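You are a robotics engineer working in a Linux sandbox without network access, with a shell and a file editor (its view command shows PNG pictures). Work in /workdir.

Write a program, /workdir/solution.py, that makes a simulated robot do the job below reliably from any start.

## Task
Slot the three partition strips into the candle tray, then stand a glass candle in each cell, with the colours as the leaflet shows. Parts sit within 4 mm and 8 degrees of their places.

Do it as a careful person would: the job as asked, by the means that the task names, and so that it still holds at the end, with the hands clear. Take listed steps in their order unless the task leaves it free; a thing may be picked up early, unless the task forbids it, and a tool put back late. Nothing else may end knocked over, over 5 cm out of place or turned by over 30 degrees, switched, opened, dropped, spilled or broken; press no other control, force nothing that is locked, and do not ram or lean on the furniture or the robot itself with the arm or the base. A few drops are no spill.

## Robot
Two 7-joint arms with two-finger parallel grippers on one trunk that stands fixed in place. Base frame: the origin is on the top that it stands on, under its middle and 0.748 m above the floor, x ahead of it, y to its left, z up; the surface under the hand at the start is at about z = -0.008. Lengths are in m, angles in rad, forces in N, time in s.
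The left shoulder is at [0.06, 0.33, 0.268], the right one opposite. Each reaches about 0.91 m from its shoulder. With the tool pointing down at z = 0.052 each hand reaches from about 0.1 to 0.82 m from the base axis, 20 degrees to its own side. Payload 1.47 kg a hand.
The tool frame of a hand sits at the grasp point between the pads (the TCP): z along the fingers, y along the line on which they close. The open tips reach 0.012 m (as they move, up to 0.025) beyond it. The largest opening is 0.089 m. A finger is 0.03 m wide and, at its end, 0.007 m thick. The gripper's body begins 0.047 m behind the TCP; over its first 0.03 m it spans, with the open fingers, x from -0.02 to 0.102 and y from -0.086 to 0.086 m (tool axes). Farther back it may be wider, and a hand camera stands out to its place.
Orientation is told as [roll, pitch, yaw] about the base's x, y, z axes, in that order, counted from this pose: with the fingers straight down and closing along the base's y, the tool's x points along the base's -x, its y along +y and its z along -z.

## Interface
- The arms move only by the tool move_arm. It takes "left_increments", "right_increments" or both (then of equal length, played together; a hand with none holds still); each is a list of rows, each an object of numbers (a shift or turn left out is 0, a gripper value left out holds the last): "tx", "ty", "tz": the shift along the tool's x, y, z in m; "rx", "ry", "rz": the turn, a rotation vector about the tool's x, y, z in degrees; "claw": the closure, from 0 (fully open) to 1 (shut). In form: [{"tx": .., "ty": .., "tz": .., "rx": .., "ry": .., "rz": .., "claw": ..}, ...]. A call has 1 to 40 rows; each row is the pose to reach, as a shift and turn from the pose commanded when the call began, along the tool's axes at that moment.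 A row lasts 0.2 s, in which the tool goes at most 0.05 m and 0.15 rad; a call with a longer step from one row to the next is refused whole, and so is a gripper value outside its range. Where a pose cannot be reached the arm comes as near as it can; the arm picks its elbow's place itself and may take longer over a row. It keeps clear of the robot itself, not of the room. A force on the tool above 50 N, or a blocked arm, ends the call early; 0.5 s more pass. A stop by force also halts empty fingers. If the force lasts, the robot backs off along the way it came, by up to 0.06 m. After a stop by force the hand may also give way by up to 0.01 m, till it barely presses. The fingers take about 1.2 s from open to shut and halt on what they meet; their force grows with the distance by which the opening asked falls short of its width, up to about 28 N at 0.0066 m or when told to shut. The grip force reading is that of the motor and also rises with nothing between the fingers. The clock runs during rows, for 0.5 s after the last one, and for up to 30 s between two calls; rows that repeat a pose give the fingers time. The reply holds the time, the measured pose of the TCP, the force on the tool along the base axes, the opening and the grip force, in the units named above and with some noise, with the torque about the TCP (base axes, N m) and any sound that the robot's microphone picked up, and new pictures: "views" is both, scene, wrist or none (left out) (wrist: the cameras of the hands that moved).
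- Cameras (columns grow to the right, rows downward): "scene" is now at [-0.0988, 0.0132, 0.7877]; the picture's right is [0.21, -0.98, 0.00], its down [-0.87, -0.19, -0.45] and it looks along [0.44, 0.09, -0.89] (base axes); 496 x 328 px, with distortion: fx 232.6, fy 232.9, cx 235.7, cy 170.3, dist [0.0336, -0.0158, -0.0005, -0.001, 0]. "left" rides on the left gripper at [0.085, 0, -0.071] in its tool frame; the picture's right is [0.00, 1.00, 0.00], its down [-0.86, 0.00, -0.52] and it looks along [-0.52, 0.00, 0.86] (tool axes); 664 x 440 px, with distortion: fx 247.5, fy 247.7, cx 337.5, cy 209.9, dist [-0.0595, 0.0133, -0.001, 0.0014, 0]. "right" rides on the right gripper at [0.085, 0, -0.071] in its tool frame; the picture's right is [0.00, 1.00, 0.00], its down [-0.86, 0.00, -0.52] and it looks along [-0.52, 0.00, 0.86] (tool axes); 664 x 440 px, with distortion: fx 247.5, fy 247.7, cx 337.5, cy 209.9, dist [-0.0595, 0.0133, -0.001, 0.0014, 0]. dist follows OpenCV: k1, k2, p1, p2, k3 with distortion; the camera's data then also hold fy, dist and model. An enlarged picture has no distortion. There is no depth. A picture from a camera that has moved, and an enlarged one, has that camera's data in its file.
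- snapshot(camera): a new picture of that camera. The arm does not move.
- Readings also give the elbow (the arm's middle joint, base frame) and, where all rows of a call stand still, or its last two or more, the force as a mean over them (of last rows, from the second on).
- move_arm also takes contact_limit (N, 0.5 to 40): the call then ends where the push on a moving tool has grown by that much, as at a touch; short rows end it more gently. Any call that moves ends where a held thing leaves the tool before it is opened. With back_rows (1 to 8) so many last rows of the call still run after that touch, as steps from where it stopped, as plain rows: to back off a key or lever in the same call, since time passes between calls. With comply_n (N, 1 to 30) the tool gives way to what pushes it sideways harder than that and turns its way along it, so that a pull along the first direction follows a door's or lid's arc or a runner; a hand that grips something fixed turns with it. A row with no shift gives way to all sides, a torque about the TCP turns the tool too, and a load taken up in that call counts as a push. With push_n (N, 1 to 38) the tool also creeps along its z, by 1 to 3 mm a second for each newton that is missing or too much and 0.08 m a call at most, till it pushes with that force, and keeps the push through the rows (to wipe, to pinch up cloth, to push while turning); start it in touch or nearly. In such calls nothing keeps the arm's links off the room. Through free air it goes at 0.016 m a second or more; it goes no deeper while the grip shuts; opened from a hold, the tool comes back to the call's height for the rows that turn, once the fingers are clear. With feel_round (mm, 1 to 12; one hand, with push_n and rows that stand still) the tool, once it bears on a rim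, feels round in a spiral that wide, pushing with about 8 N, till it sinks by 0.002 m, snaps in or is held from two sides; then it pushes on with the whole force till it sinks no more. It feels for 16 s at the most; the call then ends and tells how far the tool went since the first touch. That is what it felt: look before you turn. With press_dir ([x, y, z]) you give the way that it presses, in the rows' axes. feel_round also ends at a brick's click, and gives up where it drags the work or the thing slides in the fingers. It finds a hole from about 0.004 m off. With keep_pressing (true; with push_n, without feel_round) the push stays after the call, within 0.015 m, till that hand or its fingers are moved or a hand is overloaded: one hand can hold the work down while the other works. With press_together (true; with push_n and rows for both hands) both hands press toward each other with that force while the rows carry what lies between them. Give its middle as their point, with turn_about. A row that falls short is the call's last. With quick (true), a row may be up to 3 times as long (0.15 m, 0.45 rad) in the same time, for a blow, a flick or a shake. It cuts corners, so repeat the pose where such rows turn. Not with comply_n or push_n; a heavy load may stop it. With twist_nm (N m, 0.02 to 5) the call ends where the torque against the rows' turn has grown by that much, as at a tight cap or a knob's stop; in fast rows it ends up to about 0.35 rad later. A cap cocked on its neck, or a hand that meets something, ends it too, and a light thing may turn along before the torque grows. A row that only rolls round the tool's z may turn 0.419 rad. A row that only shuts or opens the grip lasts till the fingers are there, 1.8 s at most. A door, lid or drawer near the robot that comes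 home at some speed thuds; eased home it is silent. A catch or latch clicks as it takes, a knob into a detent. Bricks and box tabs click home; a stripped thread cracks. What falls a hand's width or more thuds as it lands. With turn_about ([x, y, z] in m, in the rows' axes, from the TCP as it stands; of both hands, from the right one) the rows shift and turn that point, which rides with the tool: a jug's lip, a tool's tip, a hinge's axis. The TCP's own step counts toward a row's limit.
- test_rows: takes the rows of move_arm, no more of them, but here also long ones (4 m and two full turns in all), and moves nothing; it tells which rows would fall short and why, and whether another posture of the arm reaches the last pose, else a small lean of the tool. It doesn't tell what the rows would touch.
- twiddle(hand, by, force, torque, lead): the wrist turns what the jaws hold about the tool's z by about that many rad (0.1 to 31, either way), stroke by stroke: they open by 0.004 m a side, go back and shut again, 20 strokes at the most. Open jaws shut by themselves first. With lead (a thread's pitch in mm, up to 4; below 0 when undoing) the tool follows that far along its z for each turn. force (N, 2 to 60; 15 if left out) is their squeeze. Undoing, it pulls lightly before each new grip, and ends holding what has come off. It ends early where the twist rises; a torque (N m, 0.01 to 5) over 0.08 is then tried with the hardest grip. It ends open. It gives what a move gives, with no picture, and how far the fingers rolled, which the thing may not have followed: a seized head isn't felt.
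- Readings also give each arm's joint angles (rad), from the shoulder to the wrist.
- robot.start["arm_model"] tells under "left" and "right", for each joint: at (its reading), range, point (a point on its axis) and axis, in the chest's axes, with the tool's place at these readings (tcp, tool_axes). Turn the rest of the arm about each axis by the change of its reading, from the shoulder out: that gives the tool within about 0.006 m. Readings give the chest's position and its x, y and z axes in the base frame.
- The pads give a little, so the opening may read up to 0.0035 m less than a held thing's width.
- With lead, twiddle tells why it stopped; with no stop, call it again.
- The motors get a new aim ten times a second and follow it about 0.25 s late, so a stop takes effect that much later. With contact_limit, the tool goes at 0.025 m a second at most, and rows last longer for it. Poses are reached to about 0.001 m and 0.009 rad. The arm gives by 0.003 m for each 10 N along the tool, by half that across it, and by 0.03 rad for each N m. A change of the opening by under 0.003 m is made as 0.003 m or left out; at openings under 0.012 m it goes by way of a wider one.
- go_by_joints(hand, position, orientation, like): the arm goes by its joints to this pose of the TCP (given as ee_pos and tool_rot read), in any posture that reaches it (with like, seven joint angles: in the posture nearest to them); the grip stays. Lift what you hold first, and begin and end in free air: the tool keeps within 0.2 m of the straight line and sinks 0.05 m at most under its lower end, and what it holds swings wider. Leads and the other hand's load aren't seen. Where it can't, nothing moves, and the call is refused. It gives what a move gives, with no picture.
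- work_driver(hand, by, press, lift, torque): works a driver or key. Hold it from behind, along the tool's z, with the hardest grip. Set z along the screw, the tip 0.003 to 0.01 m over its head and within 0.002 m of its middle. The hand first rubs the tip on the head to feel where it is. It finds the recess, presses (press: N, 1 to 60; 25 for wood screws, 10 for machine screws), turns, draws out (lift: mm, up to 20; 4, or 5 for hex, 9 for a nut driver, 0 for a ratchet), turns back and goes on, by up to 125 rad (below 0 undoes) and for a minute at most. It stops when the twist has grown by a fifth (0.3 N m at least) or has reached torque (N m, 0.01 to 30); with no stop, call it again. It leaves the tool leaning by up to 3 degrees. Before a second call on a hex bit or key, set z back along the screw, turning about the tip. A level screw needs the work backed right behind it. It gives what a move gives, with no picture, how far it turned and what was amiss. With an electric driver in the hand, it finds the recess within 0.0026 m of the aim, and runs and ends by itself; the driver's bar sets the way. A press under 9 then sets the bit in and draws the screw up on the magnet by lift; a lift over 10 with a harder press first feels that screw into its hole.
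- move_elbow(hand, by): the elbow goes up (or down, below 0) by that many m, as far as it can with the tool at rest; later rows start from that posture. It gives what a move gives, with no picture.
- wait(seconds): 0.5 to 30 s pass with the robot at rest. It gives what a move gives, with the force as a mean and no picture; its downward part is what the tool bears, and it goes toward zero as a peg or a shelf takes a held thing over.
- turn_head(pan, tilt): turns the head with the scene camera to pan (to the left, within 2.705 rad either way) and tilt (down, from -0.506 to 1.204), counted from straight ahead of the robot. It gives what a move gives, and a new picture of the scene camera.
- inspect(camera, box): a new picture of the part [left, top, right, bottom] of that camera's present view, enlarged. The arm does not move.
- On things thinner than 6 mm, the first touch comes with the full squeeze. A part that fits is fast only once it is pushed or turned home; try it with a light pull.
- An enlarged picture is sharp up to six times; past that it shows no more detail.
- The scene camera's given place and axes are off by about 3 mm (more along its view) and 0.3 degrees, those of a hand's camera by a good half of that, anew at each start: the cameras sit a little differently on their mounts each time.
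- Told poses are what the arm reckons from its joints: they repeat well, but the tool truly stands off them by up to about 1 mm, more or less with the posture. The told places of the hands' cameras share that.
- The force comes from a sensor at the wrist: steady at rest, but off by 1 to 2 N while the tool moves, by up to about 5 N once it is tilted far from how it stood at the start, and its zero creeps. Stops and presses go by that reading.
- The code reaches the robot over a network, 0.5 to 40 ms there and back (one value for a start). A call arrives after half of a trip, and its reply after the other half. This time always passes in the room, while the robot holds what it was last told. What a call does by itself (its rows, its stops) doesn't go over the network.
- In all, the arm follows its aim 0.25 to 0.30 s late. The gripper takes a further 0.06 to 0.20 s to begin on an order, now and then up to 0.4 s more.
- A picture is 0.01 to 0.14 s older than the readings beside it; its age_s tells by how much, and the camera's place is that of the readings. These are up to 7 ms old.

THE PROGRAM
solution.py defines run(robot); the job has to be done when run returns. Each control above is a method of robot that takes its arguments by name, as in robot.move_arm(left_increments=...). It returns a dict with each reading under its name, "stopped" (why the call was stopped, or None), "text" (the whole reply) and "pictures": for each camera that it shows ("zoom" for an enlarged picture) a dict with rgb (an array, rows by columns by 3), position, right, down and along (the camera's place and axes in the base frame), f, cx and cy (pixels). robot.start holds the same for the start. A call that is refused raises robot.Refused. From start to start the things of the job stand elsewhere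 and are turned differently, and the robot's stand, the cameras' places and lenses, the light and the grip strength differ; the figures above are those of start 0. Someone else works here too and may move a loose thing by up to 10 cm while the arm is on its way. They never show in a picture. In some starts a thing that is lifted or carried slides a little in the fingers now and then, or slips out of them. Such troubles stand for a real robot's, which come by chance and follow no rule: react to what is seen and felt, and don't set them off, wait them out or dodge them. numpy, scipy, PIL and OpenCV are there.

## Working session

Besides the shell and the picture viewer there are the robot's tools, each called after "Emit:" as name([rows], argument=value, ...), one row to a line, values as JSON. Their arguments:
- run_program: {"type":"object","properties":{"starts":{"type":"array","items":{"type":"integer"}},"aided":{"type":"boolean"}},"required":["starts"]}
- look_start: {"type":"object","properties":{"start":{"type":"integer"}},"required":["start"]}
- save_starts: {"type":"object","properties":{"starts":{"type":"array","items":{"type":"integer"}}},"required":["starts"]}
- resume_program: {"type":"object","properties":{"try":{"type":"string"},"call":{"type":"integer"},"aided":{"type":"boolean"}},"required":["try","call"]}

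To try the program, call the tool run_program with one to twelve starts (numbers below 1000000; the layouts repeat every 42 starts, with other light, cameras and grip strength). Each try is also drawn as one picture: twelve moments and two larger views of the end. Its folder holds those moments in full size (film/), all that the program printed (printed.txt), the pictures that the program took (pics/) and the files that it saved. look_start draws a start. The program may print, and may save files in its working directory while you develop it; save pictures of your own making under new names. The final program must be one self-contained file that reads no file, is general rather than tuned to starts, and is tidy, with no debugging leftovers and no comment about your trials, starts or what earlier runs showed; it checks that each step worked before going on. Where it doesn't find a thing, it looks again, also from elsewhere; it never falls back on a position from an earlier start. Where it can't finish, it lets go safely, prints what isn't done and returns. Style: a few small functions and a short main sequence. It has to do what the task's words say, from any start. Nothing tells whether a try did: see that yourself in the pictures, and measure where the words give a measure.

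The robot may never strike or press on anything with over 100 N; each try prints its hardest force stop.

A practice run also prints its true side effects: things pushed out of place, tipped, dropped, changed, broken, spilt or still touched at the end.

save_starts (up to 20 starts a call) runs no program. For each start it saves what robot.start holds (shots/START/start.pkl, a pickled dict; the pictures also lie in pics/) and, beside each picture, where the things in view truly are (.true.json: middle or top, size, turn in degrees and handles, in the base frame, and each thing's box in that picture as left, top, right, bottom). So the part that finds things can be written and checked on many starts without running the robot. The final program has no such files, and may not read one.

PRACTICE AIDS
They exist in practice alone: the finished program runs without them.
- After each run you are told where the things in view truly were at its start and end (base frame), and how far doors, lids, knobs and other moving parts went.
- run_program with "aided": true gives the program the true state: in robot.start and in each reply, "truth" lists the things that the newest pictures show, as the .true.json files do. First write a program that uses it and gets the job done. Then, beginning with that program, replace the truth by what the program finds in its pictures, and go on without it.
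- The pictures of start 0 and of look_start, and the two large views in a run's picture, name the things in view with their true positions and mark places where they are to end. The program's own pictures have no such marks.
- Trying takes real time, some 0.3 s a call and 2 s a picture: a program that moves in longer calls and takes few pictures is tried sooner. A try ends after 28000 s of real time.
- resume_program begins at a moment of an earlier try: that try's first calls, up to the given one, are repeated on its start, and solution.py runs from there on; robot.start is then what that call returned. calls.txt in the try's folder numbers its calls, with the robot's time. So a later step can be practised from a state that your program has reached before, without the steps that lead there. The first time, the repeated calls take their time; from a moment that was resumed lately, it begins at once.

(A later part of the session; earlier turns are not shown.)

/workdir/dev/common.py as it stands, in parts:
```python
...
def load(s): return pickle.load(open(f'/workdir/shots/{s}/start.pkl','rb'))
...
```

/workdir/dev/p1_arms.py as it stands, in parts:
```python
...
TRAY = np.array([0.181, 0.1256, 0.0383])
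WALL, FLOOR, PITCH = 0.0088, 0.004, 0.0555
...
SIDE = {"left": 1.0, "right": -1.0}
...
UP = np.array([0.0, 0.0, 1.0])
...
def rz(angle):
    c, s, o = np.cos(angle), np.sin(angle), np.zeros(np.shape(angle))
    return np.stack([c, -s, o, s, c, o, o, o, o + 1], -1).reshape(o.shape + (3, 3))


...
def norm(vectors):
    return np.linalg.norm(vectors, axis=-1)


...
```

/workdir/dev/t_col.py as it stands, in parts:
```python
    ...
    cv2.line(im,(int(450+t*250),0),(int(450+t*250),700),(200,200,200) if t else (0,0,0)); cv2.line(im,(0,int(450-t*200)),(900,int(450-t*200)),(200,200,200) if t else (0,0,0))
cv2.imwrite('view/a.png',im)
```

```bash
cd /workdir && cat dev/aided.py dev/aidedcal.py
```

```text
import pickle,time
def run(robot):
    A=Arms(robot); rec=[]; t0=time.time()
    def show(h,tag):
        r=A.now
        ex=[l for l in r['text'].split('\n') if not l.startswith(('left_','right_','clock','chest','head','left joints allow','right joints allow'))]
        print('  ',tag,r['clock'],h[0],*[r[h+k] for k in ['_ee_pos','_contact_force','_gripper_width']],(r['stopped'] or '')[:90],[e for e in ex if e!=r['stopped']] or '')
    def snap(h,tag,r=None):
        r=r or robot.snapshot(camera=h)
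        rec.append(dict(tag=tag,hand=h,pic=r['pictures'][h],truth=r['truth'],now={k:v for k,v in A.now.items() if k not in('pictures','truth','text','arm_model')},keys=list(r)))
        return r['truth']
    def upd(T,th):
        name={'tray':'candle tray','long':'long partition strip','short':'short partition strip'}.get(th.kind,'glass candle')
        others=[o for o in sc.things() if o is not th]
        c=[t for t in T if t['name']==name and (th.kind=='tray' or all(norm(o.top[:2]-t['centre'][:2])>0.01 for o in others))]
        if not c: print('   not seen',th.kind); return 0
        t=min(c,key=lambda t:norm(th.top[:2]-t['centre'][:2])); d=norm(th.top[:2]-t['centre'][:2])
        if d>0.002: print('   MOVED',th.kind,round(d,4),t,A.now['clock'])
        th.top=np.array([*t['centre'][:2],t['foot_top_z'][1]])
        if th.kind not in COLOURS: th.yaw=np.radians(t['yaw'])
        return d
    def inhand(T,h,hd,tag):
        p=A.pose(h)[0]; c=[t for t in T if t['name'].endswith(('strip','candle'))]
        t=min(c,key=lambda t:norm(p-t['centre']-[0,0,.03])); print('      held',tag,((t['centre']-p)@level(hd)).round(4),t['tilt'],t['foot_top_z'])
    def goq(h,q,pose=None,shape=None):
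        shape=hand_shape(OPEN) if shape is None else shape
        way=route(sc,h,A.joints(h),q,shape)
        def hop(q,pose,depth):
            if A.hop(h,q,pose): return True
            show(h,'HOP FAIL %s -> %s'%(A.joints(h),q.round(2)))
            return depth<2 and not A.now['stopped'] and hop((A.joints(h)+q)/2,None,depth+1) and hop(q,pose,depth+1)
        return all(hop(w,pose if i==len(way)-1 else None,0) for i,w in enumerate(way))
    def park(h):
        if norm(A.pose(h)[0]-link_frames(h,PARKED)[-1][0])>0.01: goq(h,PARKED)
    def goto(h,tcp,axes,opening=OPEN,shape=None):
        park(other(h))
        c,q=best_posture(sc,h,tcp,axes,opening)
        return q is not None and goq(h,q,(tcp,axes),shape)
    sc=TScene(robot.start['truth']); T={}
    for h in SIDE: snap(h,'start',robot.start)
    try:
        for h in SIDE: park(h)
        A.now=robot.turn_head(pan=0,tilt=1.15); snap('scene','scene',A.now)
        for h in SIDE:
            for x,y in [(0.2,0.62),(0.33,0.4),(0.27,0.02)]:
                goto(h,np.array([x,y*SIDE[h],0.3]),level(SIDE[h]*np.pi/2)); snap(h,'survey')
        for r in rec[2:]:
            for t in r['truth']: T[t['name'],tuple(t['centre'])]=t
        sc=TScene([T[k] for k in sorted(T)])
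        for n,st in enumerate(STEPS):
          for attempt in range(3):
            pl=place_of(sc.tray,st); part=[p for p in sc.parts if p.kind==pl.kind][0]
            cost,g,hd=plan_transfer(sc,part,pl); h=g.hand
            print(n,part.kind,h,g.tilt,g.offset.round(4),round(cost,2),'real %.0f'%(time.time()-t0))
            tcp,axes=g.pose(part.top,hd)
            if not(goto(h,tcp+UP*0.11,axes,part.width+APPROACH_GAP)): sc.refused.append((h,tcp,axes)); print('NOGO'); continue
            if upd(snap(h,f'{n} pickhover'),part)>0.003: continue
            A.jaws(h,part.width+APPROACH_GAP)
            if not A.can_reach(h,tcp,axes): sc.refused.append((h,tcp,axes)); print('NOREACH'); continue
            A.line(h,tcp+UP*0.035,axes,views='wrist')
            if upd(snap(h,f'{n} picklow',A.now),part)>0.003: A.line(h,tcp+UP*0.11,axes); continue
            A.line(h,tcp,axes,contact_limit=6)
            A.jaws(h,0); show(h,'grip')
            if n<3: snap(h,f'{n} gripped')
            A.line(h,tcp+UP*0.11,axes,step=0.015,views='wrist'); show(h,'lift'); inhand(snap(h,f'{n} lifted',A.now),h,hd,'lift')
            sc.parts.remove(part)
            for k in range(3):
                pl=place_of(sc.tray,st)
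                hd=headings(sc,g,pl,part.width+RELEASE_GAP)[0][1]; tcp,axes=g.pose(pl.top,hd)
                shape=np.vstack([hand_shape(part.width),[0,0,0.055,0.024]])
                if A.opening(h)<part.width*0.5: break
                if not(goto(h,tcp+UP*0.11,axes,part.width,shape) and A.can_reach(h,tcp,axes)): sc.refused.append((h,tcp,axes)); print('NOGO2'); continue
                Tt=snap(h,f'{n} placehover'); inhand(Tt,h,hd,'hover')
                if upd(Tt,sc.tray)<0.003: break
                sc.packed=[place_of(sc.tray,s) for s in STEPS[:n]]
            if A.opening(h)<part.width*0.5:
                print('LOST'); A.now=robot.wait(seconds=2); show(h,'wait'); A.jaws(h,OPEN); A.shift(h,UP*0.05); print([t for t in snap(h,'lost') if t['tilt']]); snap('scene','lost'); park(h); print([t for t in snap('scene','lost') if t['tilt']]); return
            pl=place_of(sc.tray,st); tcp,axes=g.pose(pl.top,hd)
            A.line(h,tcp+UP*(0.045 if n==0 else 0.057),axes,views='wrist'); Tt=snap(h,f'{n} placelow',A.now); inhand(Tt,h,hd,'low'); upd(Tt,sc.tray)
            if n<3: r=robot.inspect(camera=h,box=[70,35,606,390]); r['pictures'][h]=r['pictures']['zoom']; snap(h,f'{n} zoom',r)
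            A.line(h,tcp+UP*0.004,axes,step=0.004,contact_limit=8); show(h,'in')
            A.line(h,tcp-UP*0.006,axes,step=0.001,contact_limit=8 if n<3 else 3,views='wrist'); show(h,'seat %.4f'%(A.pose(h)[0][2]-tcp[2])); inhand(snap(h,f'{n} seated',A.now),h,hd,'seat')
            A.jaws(h,part.width+(0.012 if n<3 else RELEASE_GAP))
            A.shift(h,UP*0.11,views='wrist'); Tt=snap(h,f'{n} after',A.now)
            upd(Tt,sc.tray); pl=place_of(sc.tray,st); t=min([t for t in Tt if t['name']!='candle tray'],key=lambda t:norm(pl.top[:2]-t['centre'][:2])); print('      END',(t['centre'][:2]-pl.top[:2]).round(4),round(t['foot_top_z'][0]-sc.table,4),t['tilt'])
            sc.packed.append(pl); break
        for h in SIDE:
            for x,y in [(0.27,0.02)]:
                goto(h,np.array([x,y*SIDE[h],0.3]),level(SIDE[h]*np.pi/2)); snap(h,'endsurvey')
        park(h)
    finally:
        pickle.dump(rec,open('rec.pkl','wb')); print('real',time.time()-t0); print(' '*1500+'.')
import pickle,time
def run(robot):
    A=Arms(robot); rec=[]; t0=time.time()
    def show(h,tag):
        r=A.now
        ex=[l for l in r['text'].split('\n') if not l.startswith(('left_','right_','clock','chest','head','left joints allow','right joints allow'))]
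        print('  ',tag,r['clock'],h[0],*[r[h+k] for k in ['_ee_pos','_contact_force','_gripper_width']],(r['stopped'] or '')[:90],[e for e in ex if e!=r['stopped']] or '')
    def snap(h,tag,r=None):
        r=r or robot.snapshot(camera=h)
        rec.append(dict(tag=tag,hand=h,pic=r['pictures'][h],truth=r['truth'],now={k:v for k,v in A.now.items() if k not in('pictures','truth','text','arm_model')},keys=list(r)))
        return r['truth']
    def upd(T,th):
        name={'tray':'candle tray','long':'long partition strip','short':'short partition strip'}.get(th.kind,'glass candle')
        others=[o for o in sc.things() if o is not th]
        c=[t for t in T if t['name']==name and (th.kind=='tray' or all(norm(o.top[:2]-t['centre'][:2])>0.01 for o in others))]
        if not c: print('   not seen',th.kind); return 0
        t=min(c,key=lambda t:norm(th.top[:2]-t['centre'][:2])); d=norm(th.top[:2]-t['centre'][:2])
        if d>0.002: print('   MOVED',th.kind,round(d,4),t,A.now['clock'])
        th.top=np.array([*t['centre'][:2],t['foot_top_z'][1]])
        if th.kind not in COLOURS: th.yaw=np.radians(t['yaw'])
        return d
    def inhand(T,h,hd,tag):
        p=A.pose(h)[0]; c=[t for t in T if t['name'].endswith(('strip','candle'))]
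        t=min(c,key=lambda t:norm(p-t['centre']-[0,0,.03])); print('      held',tag,((t['centre']-p)@level(hd)).round(4),t['tilt'],t['foot_top_z'])
    def goq(h,q,pose=None,shape=None):
        shape=hand_shape(OPEN) if shape is None else shape
        way=route(sc,h,A.joints(h),q,shape)
        def hop(q,pose,depth):
            if A.hop(h,q,pose): return True
            show(h,'HOP FAIL %s -> %s'%(A.joints(h),q.round(2)))
            return depth<2 and not A.now['stopped'] and hop((A.joints(h)+q)/2,None,depth+1) and hop(q,pose,depth+1)
        return all(hop(w,pose if i==len(way)-1 else None,0) for i,w in enumerate(way))
    def park(h):
        if norm(A.pose(h)[0]-link_frames(h,PARKED)[-1][0])>0.01: goq(h,PARKED)
    def goto(h,tcp,axes,opening=OPEN,shape=None):
        park(other(h))
        c,q=best_posture(sc,h,tcp,axes,opening)
        return q is not None and goq(h,q,(tcp,axes),shape)
    sc=TScene(robot.start['truth']); T={}
    for h in SIDE: snap(h,'start',robot.start)
    try:
        for h in SIDE:
            az=np.arctan2(*(sc.tray.top-shoulder(h))[1::-1])
            for hd,z,tilt in [(-2.3,.06,0),(-1.57,.08,.3),(-.8,.13,0),(0,.3,0),(.8,.06,0),(1.57,.08,.3),(1.57,.08,-.35),(2.3,.13,0)]:
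                R=level(az+hd)@ry(tilt)
                if goto(h,sc.tray.top-R@[0.075-0.3*(z+.07),0,z],R):
                    A.now=robot.wait(seconds=0.5); snap(h,'cal')
    finally:
        pickle.dump(rec,open('rec.pkl','wb')); print('real',time.time()-t0); 
```

```bash
cd /workdir && cat dev/grid.py && cat > dev/t_show.py <<'E'
import sys; sys.path.insert(0,'dev')
from common import *
run=sys.argv[1]; n=int(sys.argv[2]); tags=sys.argv[3:]
rec=pickle.load(open(f'runs/{run}/rec.pkl','rb'))
ims=[]
for r in rec:
    if r['tag'] in tags:
        im=np.ascontiguousarray(r['pic']['rgb'][:,:,::-1]); im=cv2.resize(im,(664,440)); cv2.putText(im,r['tag']+' '+r['hand'],(5,15),0,0.5,(0,0,255),1); ims.append(im)
while len(ims)%n: ims.append(ims[0]*0)
cv2.imwrite('view/a.png',np.vstack([np.hstack(ims[i:i+n]) for i in range(0,len(ims),n)]))
E
python3 dev/t_show.py 009_start3 3 scene survey "1 pickhover" "1 picklow"
```

```text
import sys,cv2,numpy as np
def grid(ims,n,out=None):
    h=max(i.shape[0] for i in ims); w=max(i.shape[1] for i in ims)
    ims=[cv2.copyMakeBorder(i,0,h-i.shape[0],0,w-i.shape[1],0) for i in ims]
    while len(ims)%n: ims.append(ims[0]*0)
    g=np.vstack([np.hstack(ims[i:i+n]) for i in range(0,len(ims),n)])
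    if out: cv2.imwrite(out,g)
    return g
if __name__=='__main__':
    grid([cv2.imread(f) for f in sys.argv[3:]],int(sys.argv[2]),sys.argv[1])
```

View /workdir/view/a.png

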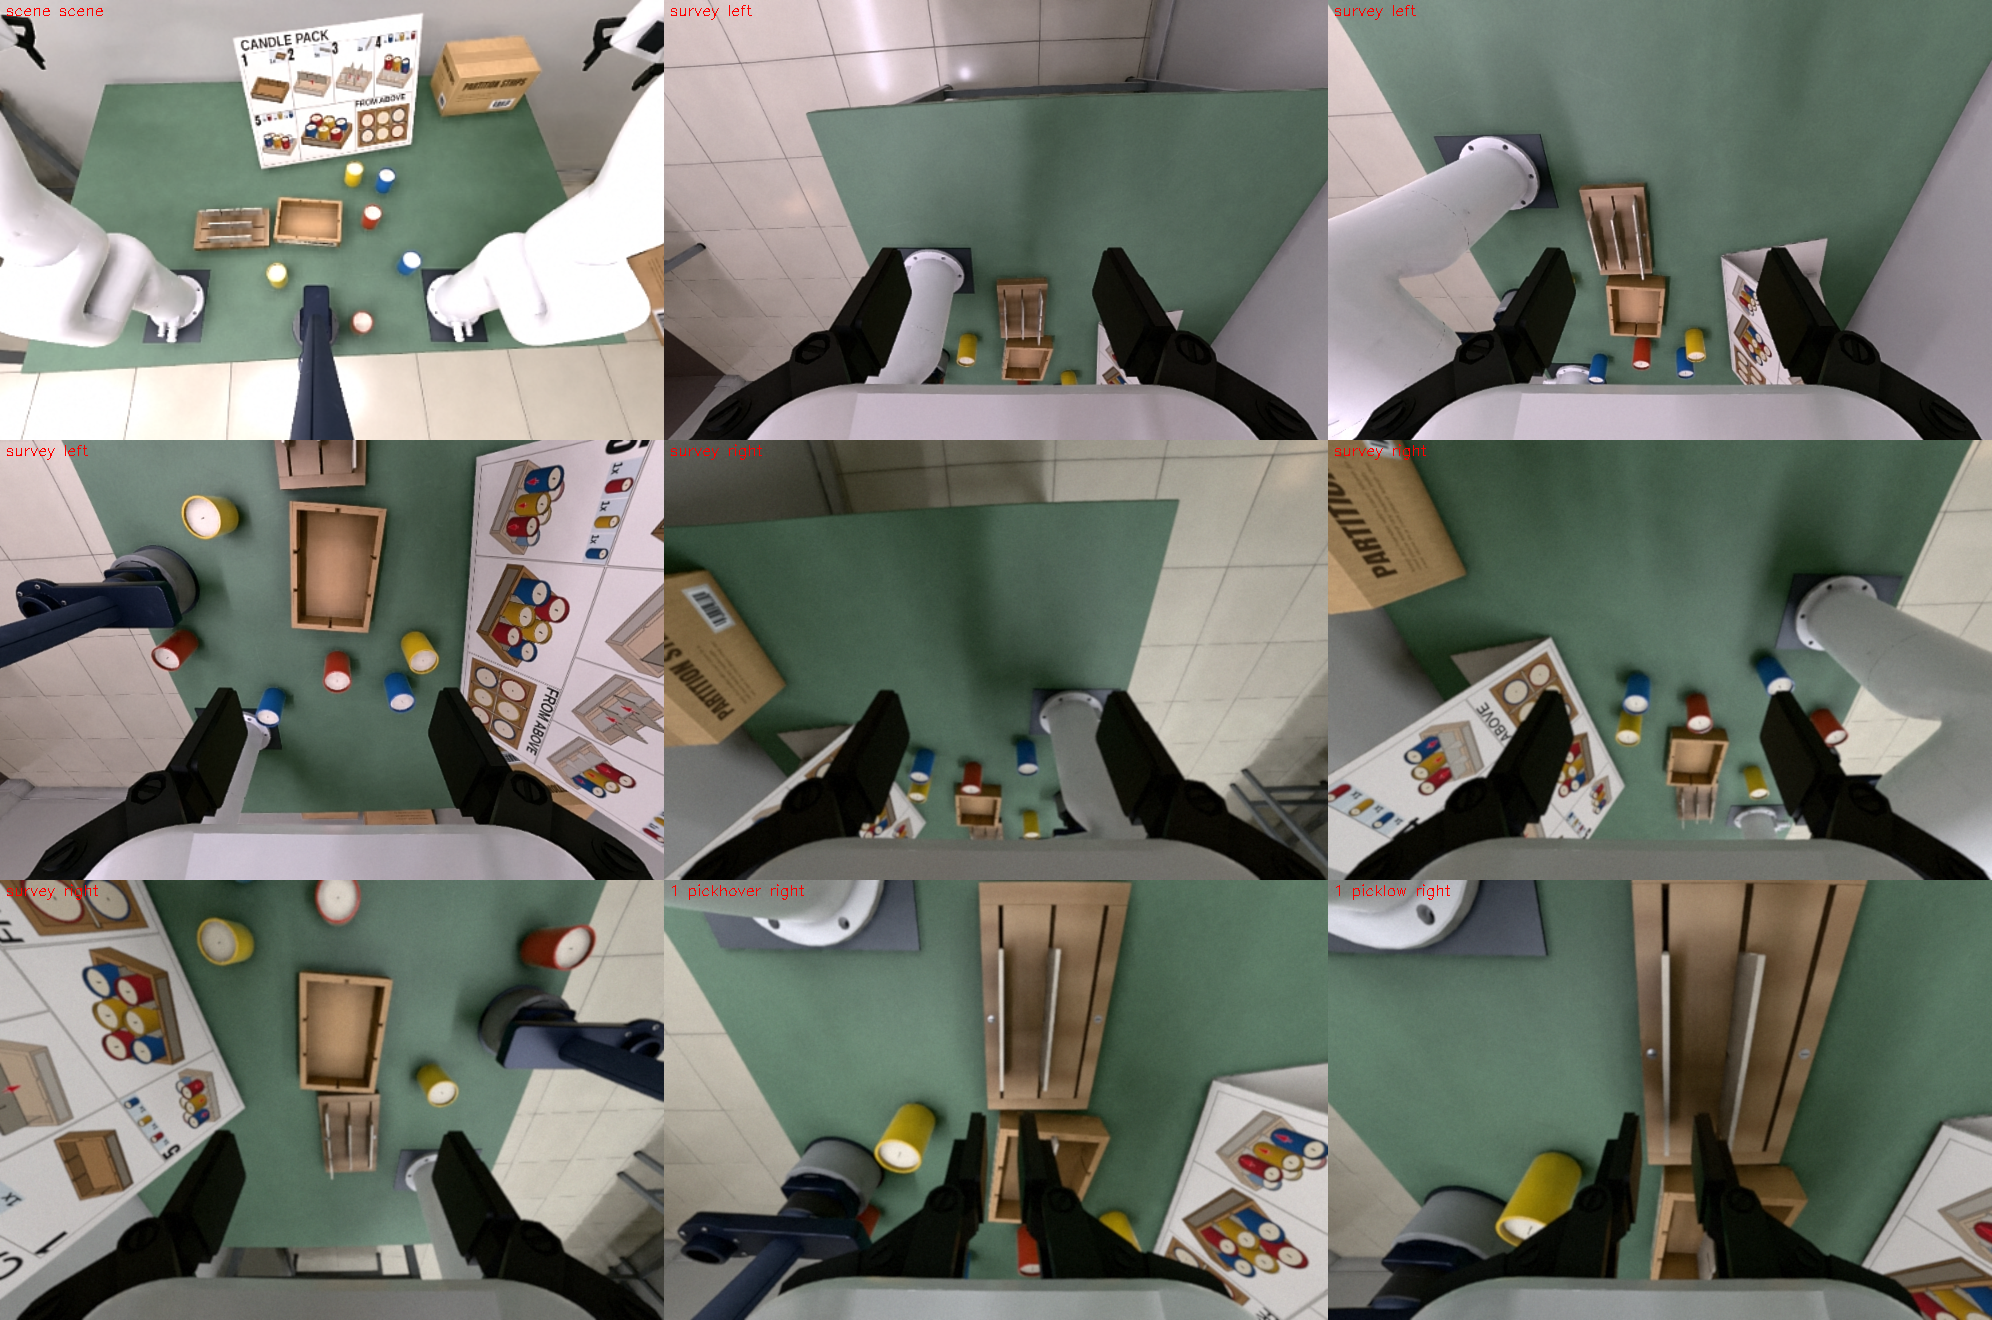

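```bash
cd /workdir && python3 dev/t_show.py 009_start3 3 "0 placehover" "0 placelow" "0 after" "1 placehover" "1 placelow" "2 after" "7 placehover" "7 placelow" "8 after"
```

```text
(no output)
```

View /workdir/view/a.png

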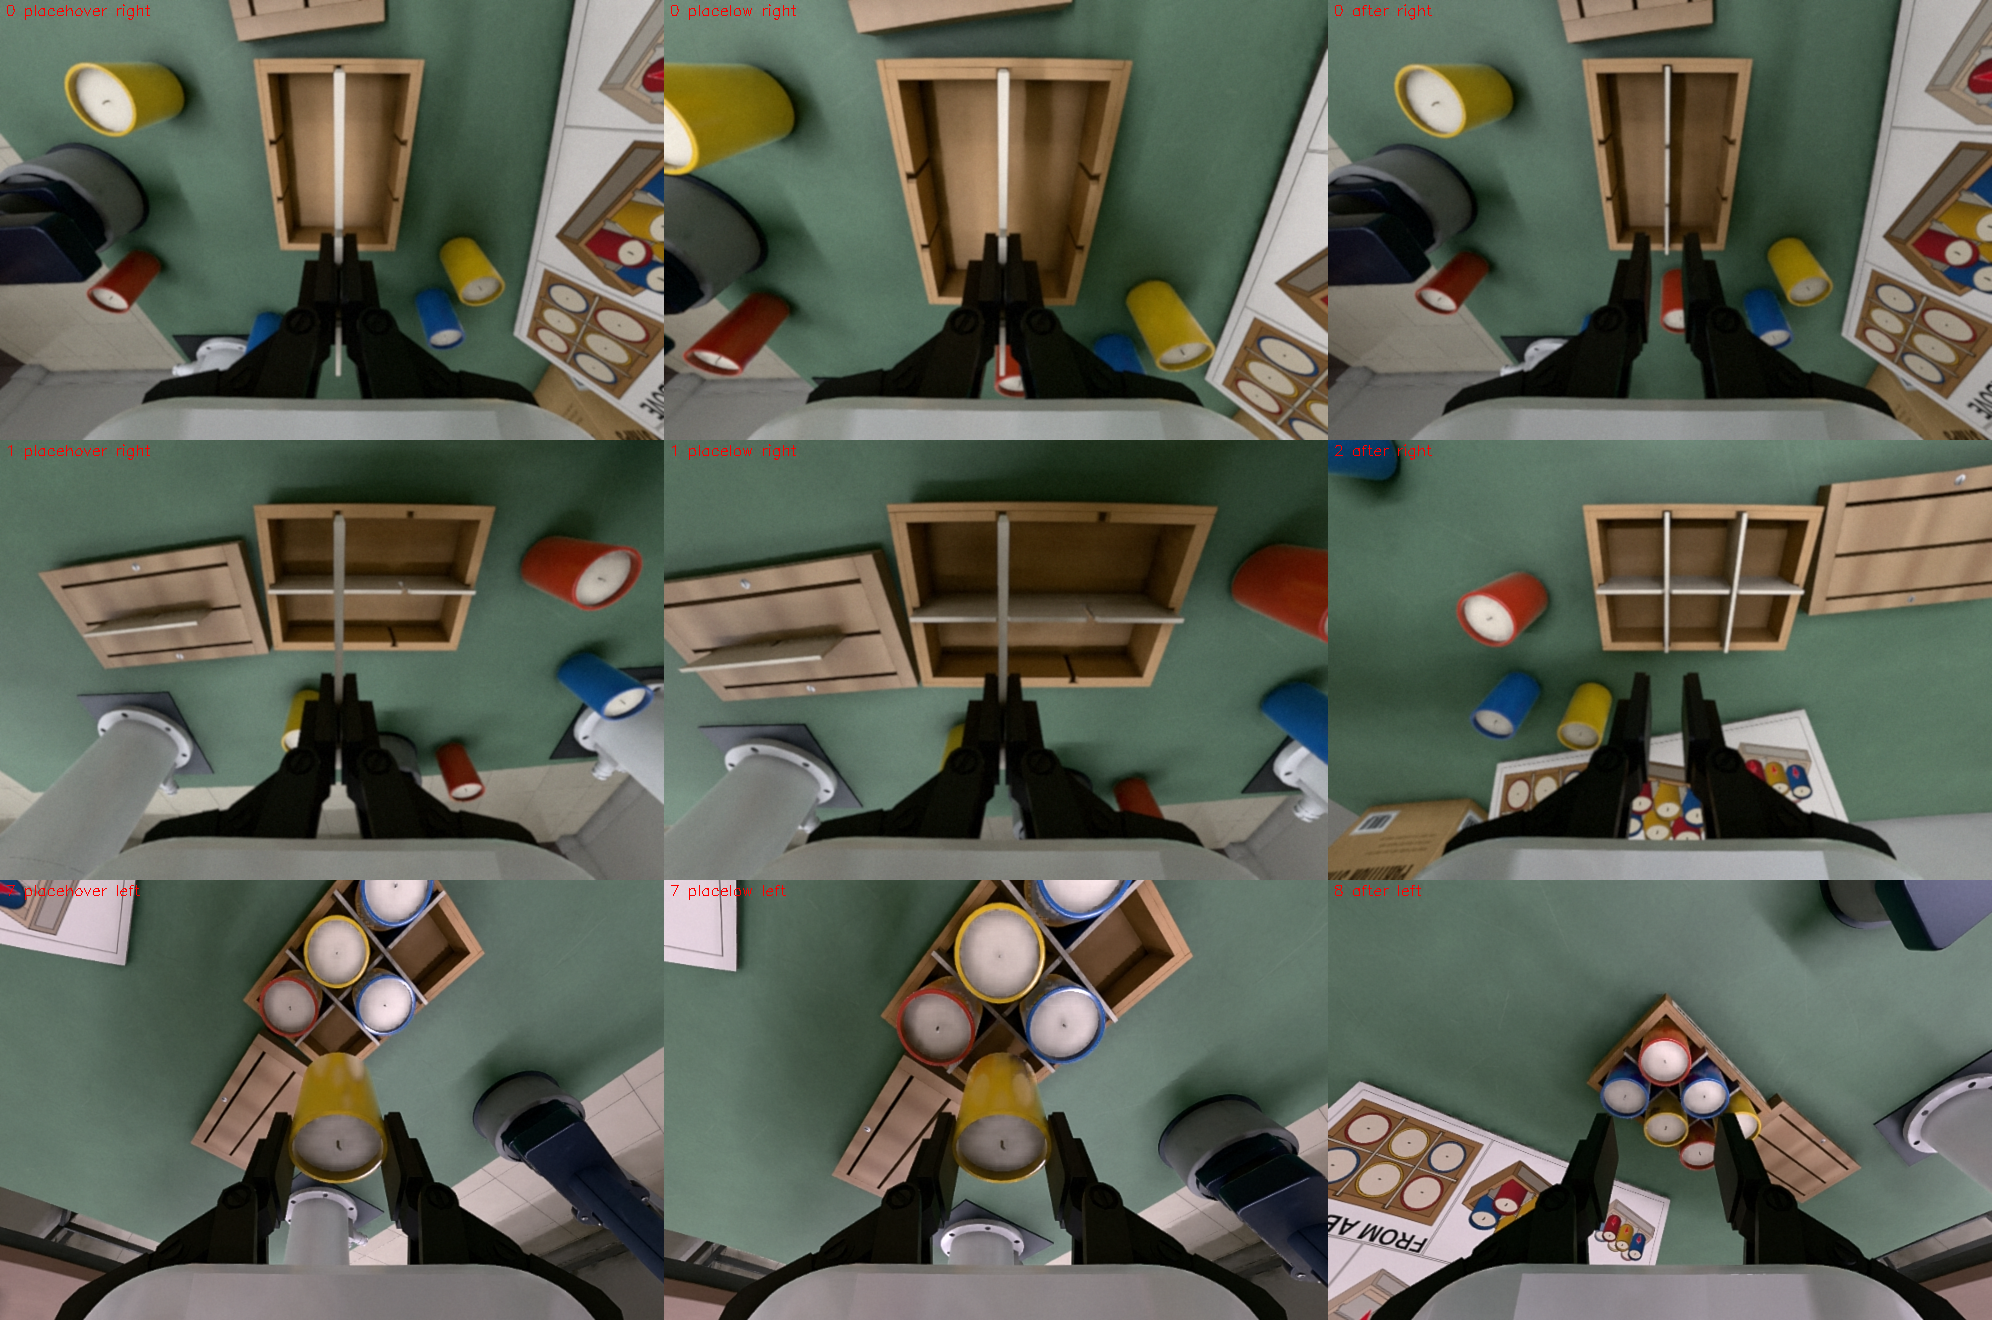

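```bash
cd /workdir && cat > dev/v0.py <<'E'
class View:
    """A picture with its camera. The fix is how the camera sits off its told place: shift and turn."""

    def __init__(self, picture, fix=np.zeros(6)):
        self.picture, self.rgb = picture, picture["rgb"]
        told = np.array([picture[axis] for axis in ("right", "down", "along")]).T
        self.place = picture["position"] + told @ fix[:3]
        self.axes = told @ Rotation.from_rotvec(fix[3:]).as_matrix()
        self.focal = np.array([picture["f"], picture.get("fy", picture["f"])])
        self.centre = np.array([picture["cx"], picture["cy"]])
        self.dist = np.array(picture.get("dist", np.zeros(5)), float)

    def project(self, points):
        x, y, z = np.moveaxis((points - self.place) @ self.axes, -1, 0)
        z = np.maximum(z, 0.4 * np.hypot(x, y))
        x, y, (k1, k2, p1, p2, k3) = x / z, y / z, self.dist
        r2 = x * x + y * y
        gain = 1 + r2 * (k1 + r2 * (k2 + r2 * k3)) + 2 * (p1 * y + p2 * x)
        return np.stack([x * gain + p2 * r2, y * gain + p1 * r2], -1) * self.focal + self.centre


def sample(image, pixels):
    """The image at these pixels; nan outside it."""
    return ndimage.map_coordinates(image, np.moveaxis(pixels[..., ::-1], -1, 0), np.float32, order=1, cval=np.nan)


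def find_edges(view, image, points, beside, reach):
    """Pixel, direction and strength of the best bright-to-dark step near each outline point."""
    at = view.project(points)
    along = view.project(points + 1e-4 * np.cross(UP, beside)) - at
    across = along[:, ::-1] * [-1, 1] / norm(along)[:, None]
    steps = np.arange(-reach - 1.5, reach + 1.6, 0.5)
    profile = sample(image, at[:, None] + steps[:, None] * across[:, None])
    fall = -ndimage.gaussian_filter1d(profile, 1.5, order=1, mode="nearest", truncate=2.5)
    best = 3 + np.nan_to_num(fall * np.exp(-0.5 * (steps / reach) ** 2))[:, 3:-3].argmax(1)
    before, peak, after = (fall[np.arange(len(at)), best + i] for i in (-1, 0, 1))
    good = (peak > 1.5) & (peak >= before) & (peak > after)
    shift = steps[best] + 0.25 * (after - before) / np.where(good, 2 * peak - before - after, 1)
    return at + np.where(good, shift, 0)[:, None] * across, across, good
E
cat > dev/t_cal.py <<'E'
import sys; sys.path.insert(0,'dev')
from common import *
exec(open('dev/p1_arms.py').read()); exec(open('dev/v0.py').read())
np.set_printoptions(precision=2,suppress=True,linewidth=200)
def rect(hx,hy,sign,n=24):
    P=[];N=[]
    for ax,(a,b) in enumerate([(hx,hy),(hy,hx)]):
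        for s in (1,-1):
            for t in np.linspace(-.93,.93,n):
                p=[0,0,0]; p[ax]=s*a; p[1-ax]=t*b; q=[0,0,0]; q[ax]=s*sign; P.append(p);N.append(q)
    return np.array(P),np.array(N,float)
Po,No=rect(TRAY[0]/2,TRAY[1]/2,1); Pi,Ni=rect(TRAY[0]/2-WALL,TRAY[1]/2-WALL,-1)
PL=np.vstack([Po,Pi]); NL=np.vstack([No,Ni]); inner=np.r_[np.zeros(len(Po)),np.ones(len(Pi))]
out={}
if __name__=='__main__':
  for s in [5,14,20,23,29]:
    rec=pickle.load(open(f'runs/010_start{s}/rec.pkl','rb'))
    t=[t for r in rec for t in r['truth'] if t['name']=='candle tray'][-1]
    top=np.array([*t['centre'][:2],t['foot_top_z'][1]]); yaw=np.radians(t['yaw']); sc=t['size'][0]/TRAY[0]
    for h in SIDE:
        pics=[r['pic'] for r in rec if r['tag']=='cal' and r['hand']==h]
        for mode in ['fixedtray','fixedtray+f','free']:
            def unpack(x):
                fix=x[:6]*[1e-3,1e-3,1e-3,.01745,.01745,.01745]; vs=[View(p,fix) for p in pics]
                for v in vs: v.focal=v.focal*(1+x[6]/100)
                R=rz(yaw+np.radians(x[10])); P=top+x[7:10]*1e-3+sc*(1+x[11]/100)*(PL+NL*inner[:,None]*x[13]*1e-3)@R.T
                return vs,P,NL@R.T
            pri=np.array([.01]*6+[100 if mode!='fixedtray+f' else .01]+[100 if mode!='free' else .01]*5+[.01,.01])
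            x=np.zeros(14)
            for reach in (10,5,2.5,2):
                vs,P,N=unpack(x); E=[find_edges(v,v.rgb[...,0],P,N,reach) for v in vs]
                def res(x):
                    vs,P,N=unpack(x)
                    return np.concatenate([(((v.project(P)-e)*a).sum(1)+x[12])[g] for v,(e,a,g) in zip(vs,E)]+[np.repeat(x*pri/10,100)])
                r=optimize.least_squares(res,x,loss='cauchy',f_scale=reach/5); x=r.x
            print(s,h,len(pics),mode.ljust(12),x[:3],x[3:6],'f%',x[6].round(2),'tray',x[7:12],'bias,wall',x[12:],'mad',np.median(abs(r.fun[:-1400])).round(3))
            out[s,h,mode]=x
  pickle.dump(out,open('dev/cal.pkl','wb'))
E
python3 dev/t_cal.py
```

```text
5 left 8 fixedtray    [-0.41  2.18 -0.5 ] [-0.35 -0.18 -0.01] f% -0.0 tray [-0.01 -0.01 -0.    0.   -0.  ] bias,wall [0.1  0.08] mad 0.26
5 left 8 fixedtray+f  [-0.42  1.95 -0.06] [-0.41 -0.18  0.  ] f% -0.33 tray [-0.01 -0.01 -0.    0.   -0.  ] bias,wall [0.13 0.05] mad 0.259
5 left 8 free         [-0.49  2.03  0.1 ] [-0.37 -0.06 -0.29] f% 0.0 tray [-0.11 -0.31  0.09  0.33 -0.33] bias,wall [0.05 0.16] mad 0.148
5 right 8 fixedtray    [-0.92 -2.53  0.42] [-0.24  0.14  0.03] f% -0.0 tray [ 0.    0.01 -0.    0.   -0.  ] bias,wall [0.08 0.15] mad 0.23
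5 right 8 fixedtray+f  [-0.98 -2.65  0.78] [-0.27  0.16  0.03] f% -0.23 tray [ 0.    0.01 -0.    0.   -0.  ] bias,wall [0.08 0.15] mad 0.236
5 right 8 free         [-0.86 -2.61  1.3 ] [-0.18  0.16 -0.13] f% 0.0 tray [ 0.1   0.34 -0.29  0.16 -0.39] bias,wall [0.08 0.12] mad 0.117
14 left 8 fixedtray    [-2.22 -0.02  3.02] [-0.2   0.15 -0.38] f% -0.0 tray [-0.    0.01 -0.   -0.   -0.  ] bias,wall [0.01 0.15] mad 0.167
14 left 8 fixedtray+f  [-2.25  0.03  3.41] [-0.2   0.16 -0.38] f% -0.34 tray [-0.    0.01 -0.   -0.   -0.  ] bias,wall [ 0.1  -0.03] mad 0.155
14 left 8 free         [-2.37 -0.47  4.3 ] [-0.17  0.14 -0.19] f% 0.0 tray [-0.14  0.06 -1.1  -0.19 -0.24] bias,wall [0.06 0.07] mad 0.11
14 right 8 fixedtray    [ 1.62 -0.18 -1.5 ] [-0.23 -0.33 -0.38] f% -0.0 tray [-0.   -0.01 -0.   -0.   -0.  ] bias,wall [ 0.25 -0.05] mad 0.274
14 right 8 fixedtray+f  [ 1.61 -0.19 -1.39] [-0.24 -0.34 -0.37] f% -0.08 tray [-0. -0. -0. -0. -0.] bias,wall [ 0.25 -0.08] mad 0.288
14 right 8 free         [ 1.34 -2.58  1.11] [-0.45 -0.29 -0.08] f% 0.0 tray [-0.13 -0.7  -2.44 -0.28 -0.34] bias,wall [0.19 0.01] mad 0.209
20 left 8 fixedtray    [ 0.22 -0.15  1.79] [-0.08  0.07 -0.58] f% -0.0 tray [-0.01 -0.   -0.   -0.   -0.  ] bias,wall [0.05 0.22] mad 0.346
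20 left 8 fixedtray+f  [ 0.17 -0.89  2.75] [-0.24  0.05 -0.45] f% -0.73 tray [-0.01 -0.   -0.   -0.    0.  ] bias,wall [0.17 0.  ] mad 0.272
20 left 8 free         [-0.2  -0.07  3.14] [-0.02  0.11 -0.07] f% -0.0 tray [-0.64 -0.29 -0.59 -0.35 -0.37] bias,wall [0.08 0.18] mad 0.123
20 right 8 fixedtray    [ 0.18 -0.72 -2.06] [ 0.01  0.24 -0.41] f% 0.0 tray [ 0.   -0.01  0.   -0.    0.  ] bias,wall [0.04 0.23] mad 0.326
20 right 8 fixedtray+f  [ 0.11 -0.45 -2.58] [ 0.08  0.24 -0.41] f% 0.36 tray [ 0.   -0.01  0.   -0.   -0.  ] bias,wall [0.   0.28] mad 0.284
20 right 8 free         [ 0.14 -0.97 -1.38] [-0.04  0.11  0.15] f% 0.0 tray [-0.04 -0.58 -0.17 -0.6  -0.26] bias,wall [0.03 0.15] mad 0.127
23 left 8 fixedtray    [-0.16  1.88 -0.82] [ 0.03 -0.06  0.05] f% 0.0 tray [ 0.    0.01 -0.   -0.    0.  ] bias,wall [0.12 0.01] mad 0.269
23 left 8 fixedtray+f  [-0.18  1.92 -0.89] [ 0.05 -0.05  0.06] f% 0.12 tray [ 0.    0.01 -0.   -0.    0.  ] bias,wall [0.09 0.07] mad 0.255
23 left 8 free         [-0.16  1.47 -0.57] [-0.06 -0.12  0.19] f% 0.0 tray [-0.02  0.47 -0.08 -0.17  0.03] bias,wall [0.05 0.12] mad 0.099
23 right 8 fixedtray    [-0.45  0.02  7.58] [-0.3   0.17  0.19] f% 0.0 tray [ 0.   -0.01  0.    0.   -0.  ] bias,wall [0.08 0.13] mad 0.188
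23 right 8 fixedtray+f  [-0.44  0.08  7.33] [-0.28  0.17  0.2 ] f% 0.18 tray [ 0.   -0.01  0.    0.   -0.  ] bias,wall [0.07 0.15] mad 0.172
23 right 8 free         [-0.69 -0.02  7.77] [-0.31  0.38 -0.33] f% 0.0 tray [ 0.05 -0.17  0.13  0.57 -0.2 ] bias,wall [0.08 0.1 ] mad 0.109
29 left 8 fixedtray    [ 0.12 -0.75  3.26] [-0.15  0.24 -0.2 ] f% 0.0 tray [-0.01  0.01 -0.   -0.    0.  ] bias,wall [0.16 0.07] mad 0.215
29 left 8 fixedtray+f  [ 0.12 -0.8   3.35] [-0.17  0.24 -0.2 ] f% -0.06 tray [-0.01  0.01 -0.   -0.    0.  ] bias,wall [0.16 0.06] mad 0.218
29 left 8 free         [ 0.05 -0.96  3.57] [-0.17  0.21 -0.06] f% 0.0 tray [-0.08  0.26 -0.21 -0.15 -0.08] bias,wall [0.15 0.06] mad 0.091
29 right 8 fixedtray    [-0.27  1.05  4.26] [ 0.03  0.   -0.27] f% -0.0 tray [-0.01 -0.01 -0.   -0.   -0.  ] bias,wall [0.19 0.1 ] mad 0.259
29 right 8 fixedtray+f  [-0.25  0.99  4.43] [ 0.01 -0.   -0.26] f% -0.17 tray [-0.01 -0.01 -0.   -0.   -0.  ] bias,wall [0.23 0.03] mad 0.256
29 right 8 free         [-0.3   0.75  4.55] [-0.04 -0.07 -0.02] f% -0.0 tray [-0.17 -0.24  0.07 -0.28 -0.21] bias,wall [0.15 0.1 ] mad 0.105
```

```bash
cd /workdir && cat > dev/t_f2.py <<'E'
import sys; sys.path.insert(0,'dev')
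from common import *
ims=[]
for s,h in [(23,'left'),(29,'right')]:
    rec=pickle.load(open(f'runs/010_start{s}/rec.pkl','rb'))
    m=np.mean([r['pic']['rgb'] for r in rec if r['tag']=='cal' and r['hand']==h],0)
    print([r['now'][h+'_gripper_width'] for r in rec if r['hand']==h])
    m=(255*(m/255)**.5).astype(np.uint8)[220:,:,::-1]
    ims.append(cv2.resize(m,None,fx=3,fy=3,interpolation=cv2.INTER_CUBIC))
cv2.imwrite('view/a.png',np.vstack(ims))
E
python3 dev/t_f2.py
```

```text
[0.0887, 0.0887, 0.0887, 0.0887, 0.0887, 0.0887, 0.0887, 0.0887, 0.0887]
[0.0888, 0.0888, 0.0888, 0.0888, 0.0888, 0.0888, 0.0888, 0.0888, 0.0888]
```

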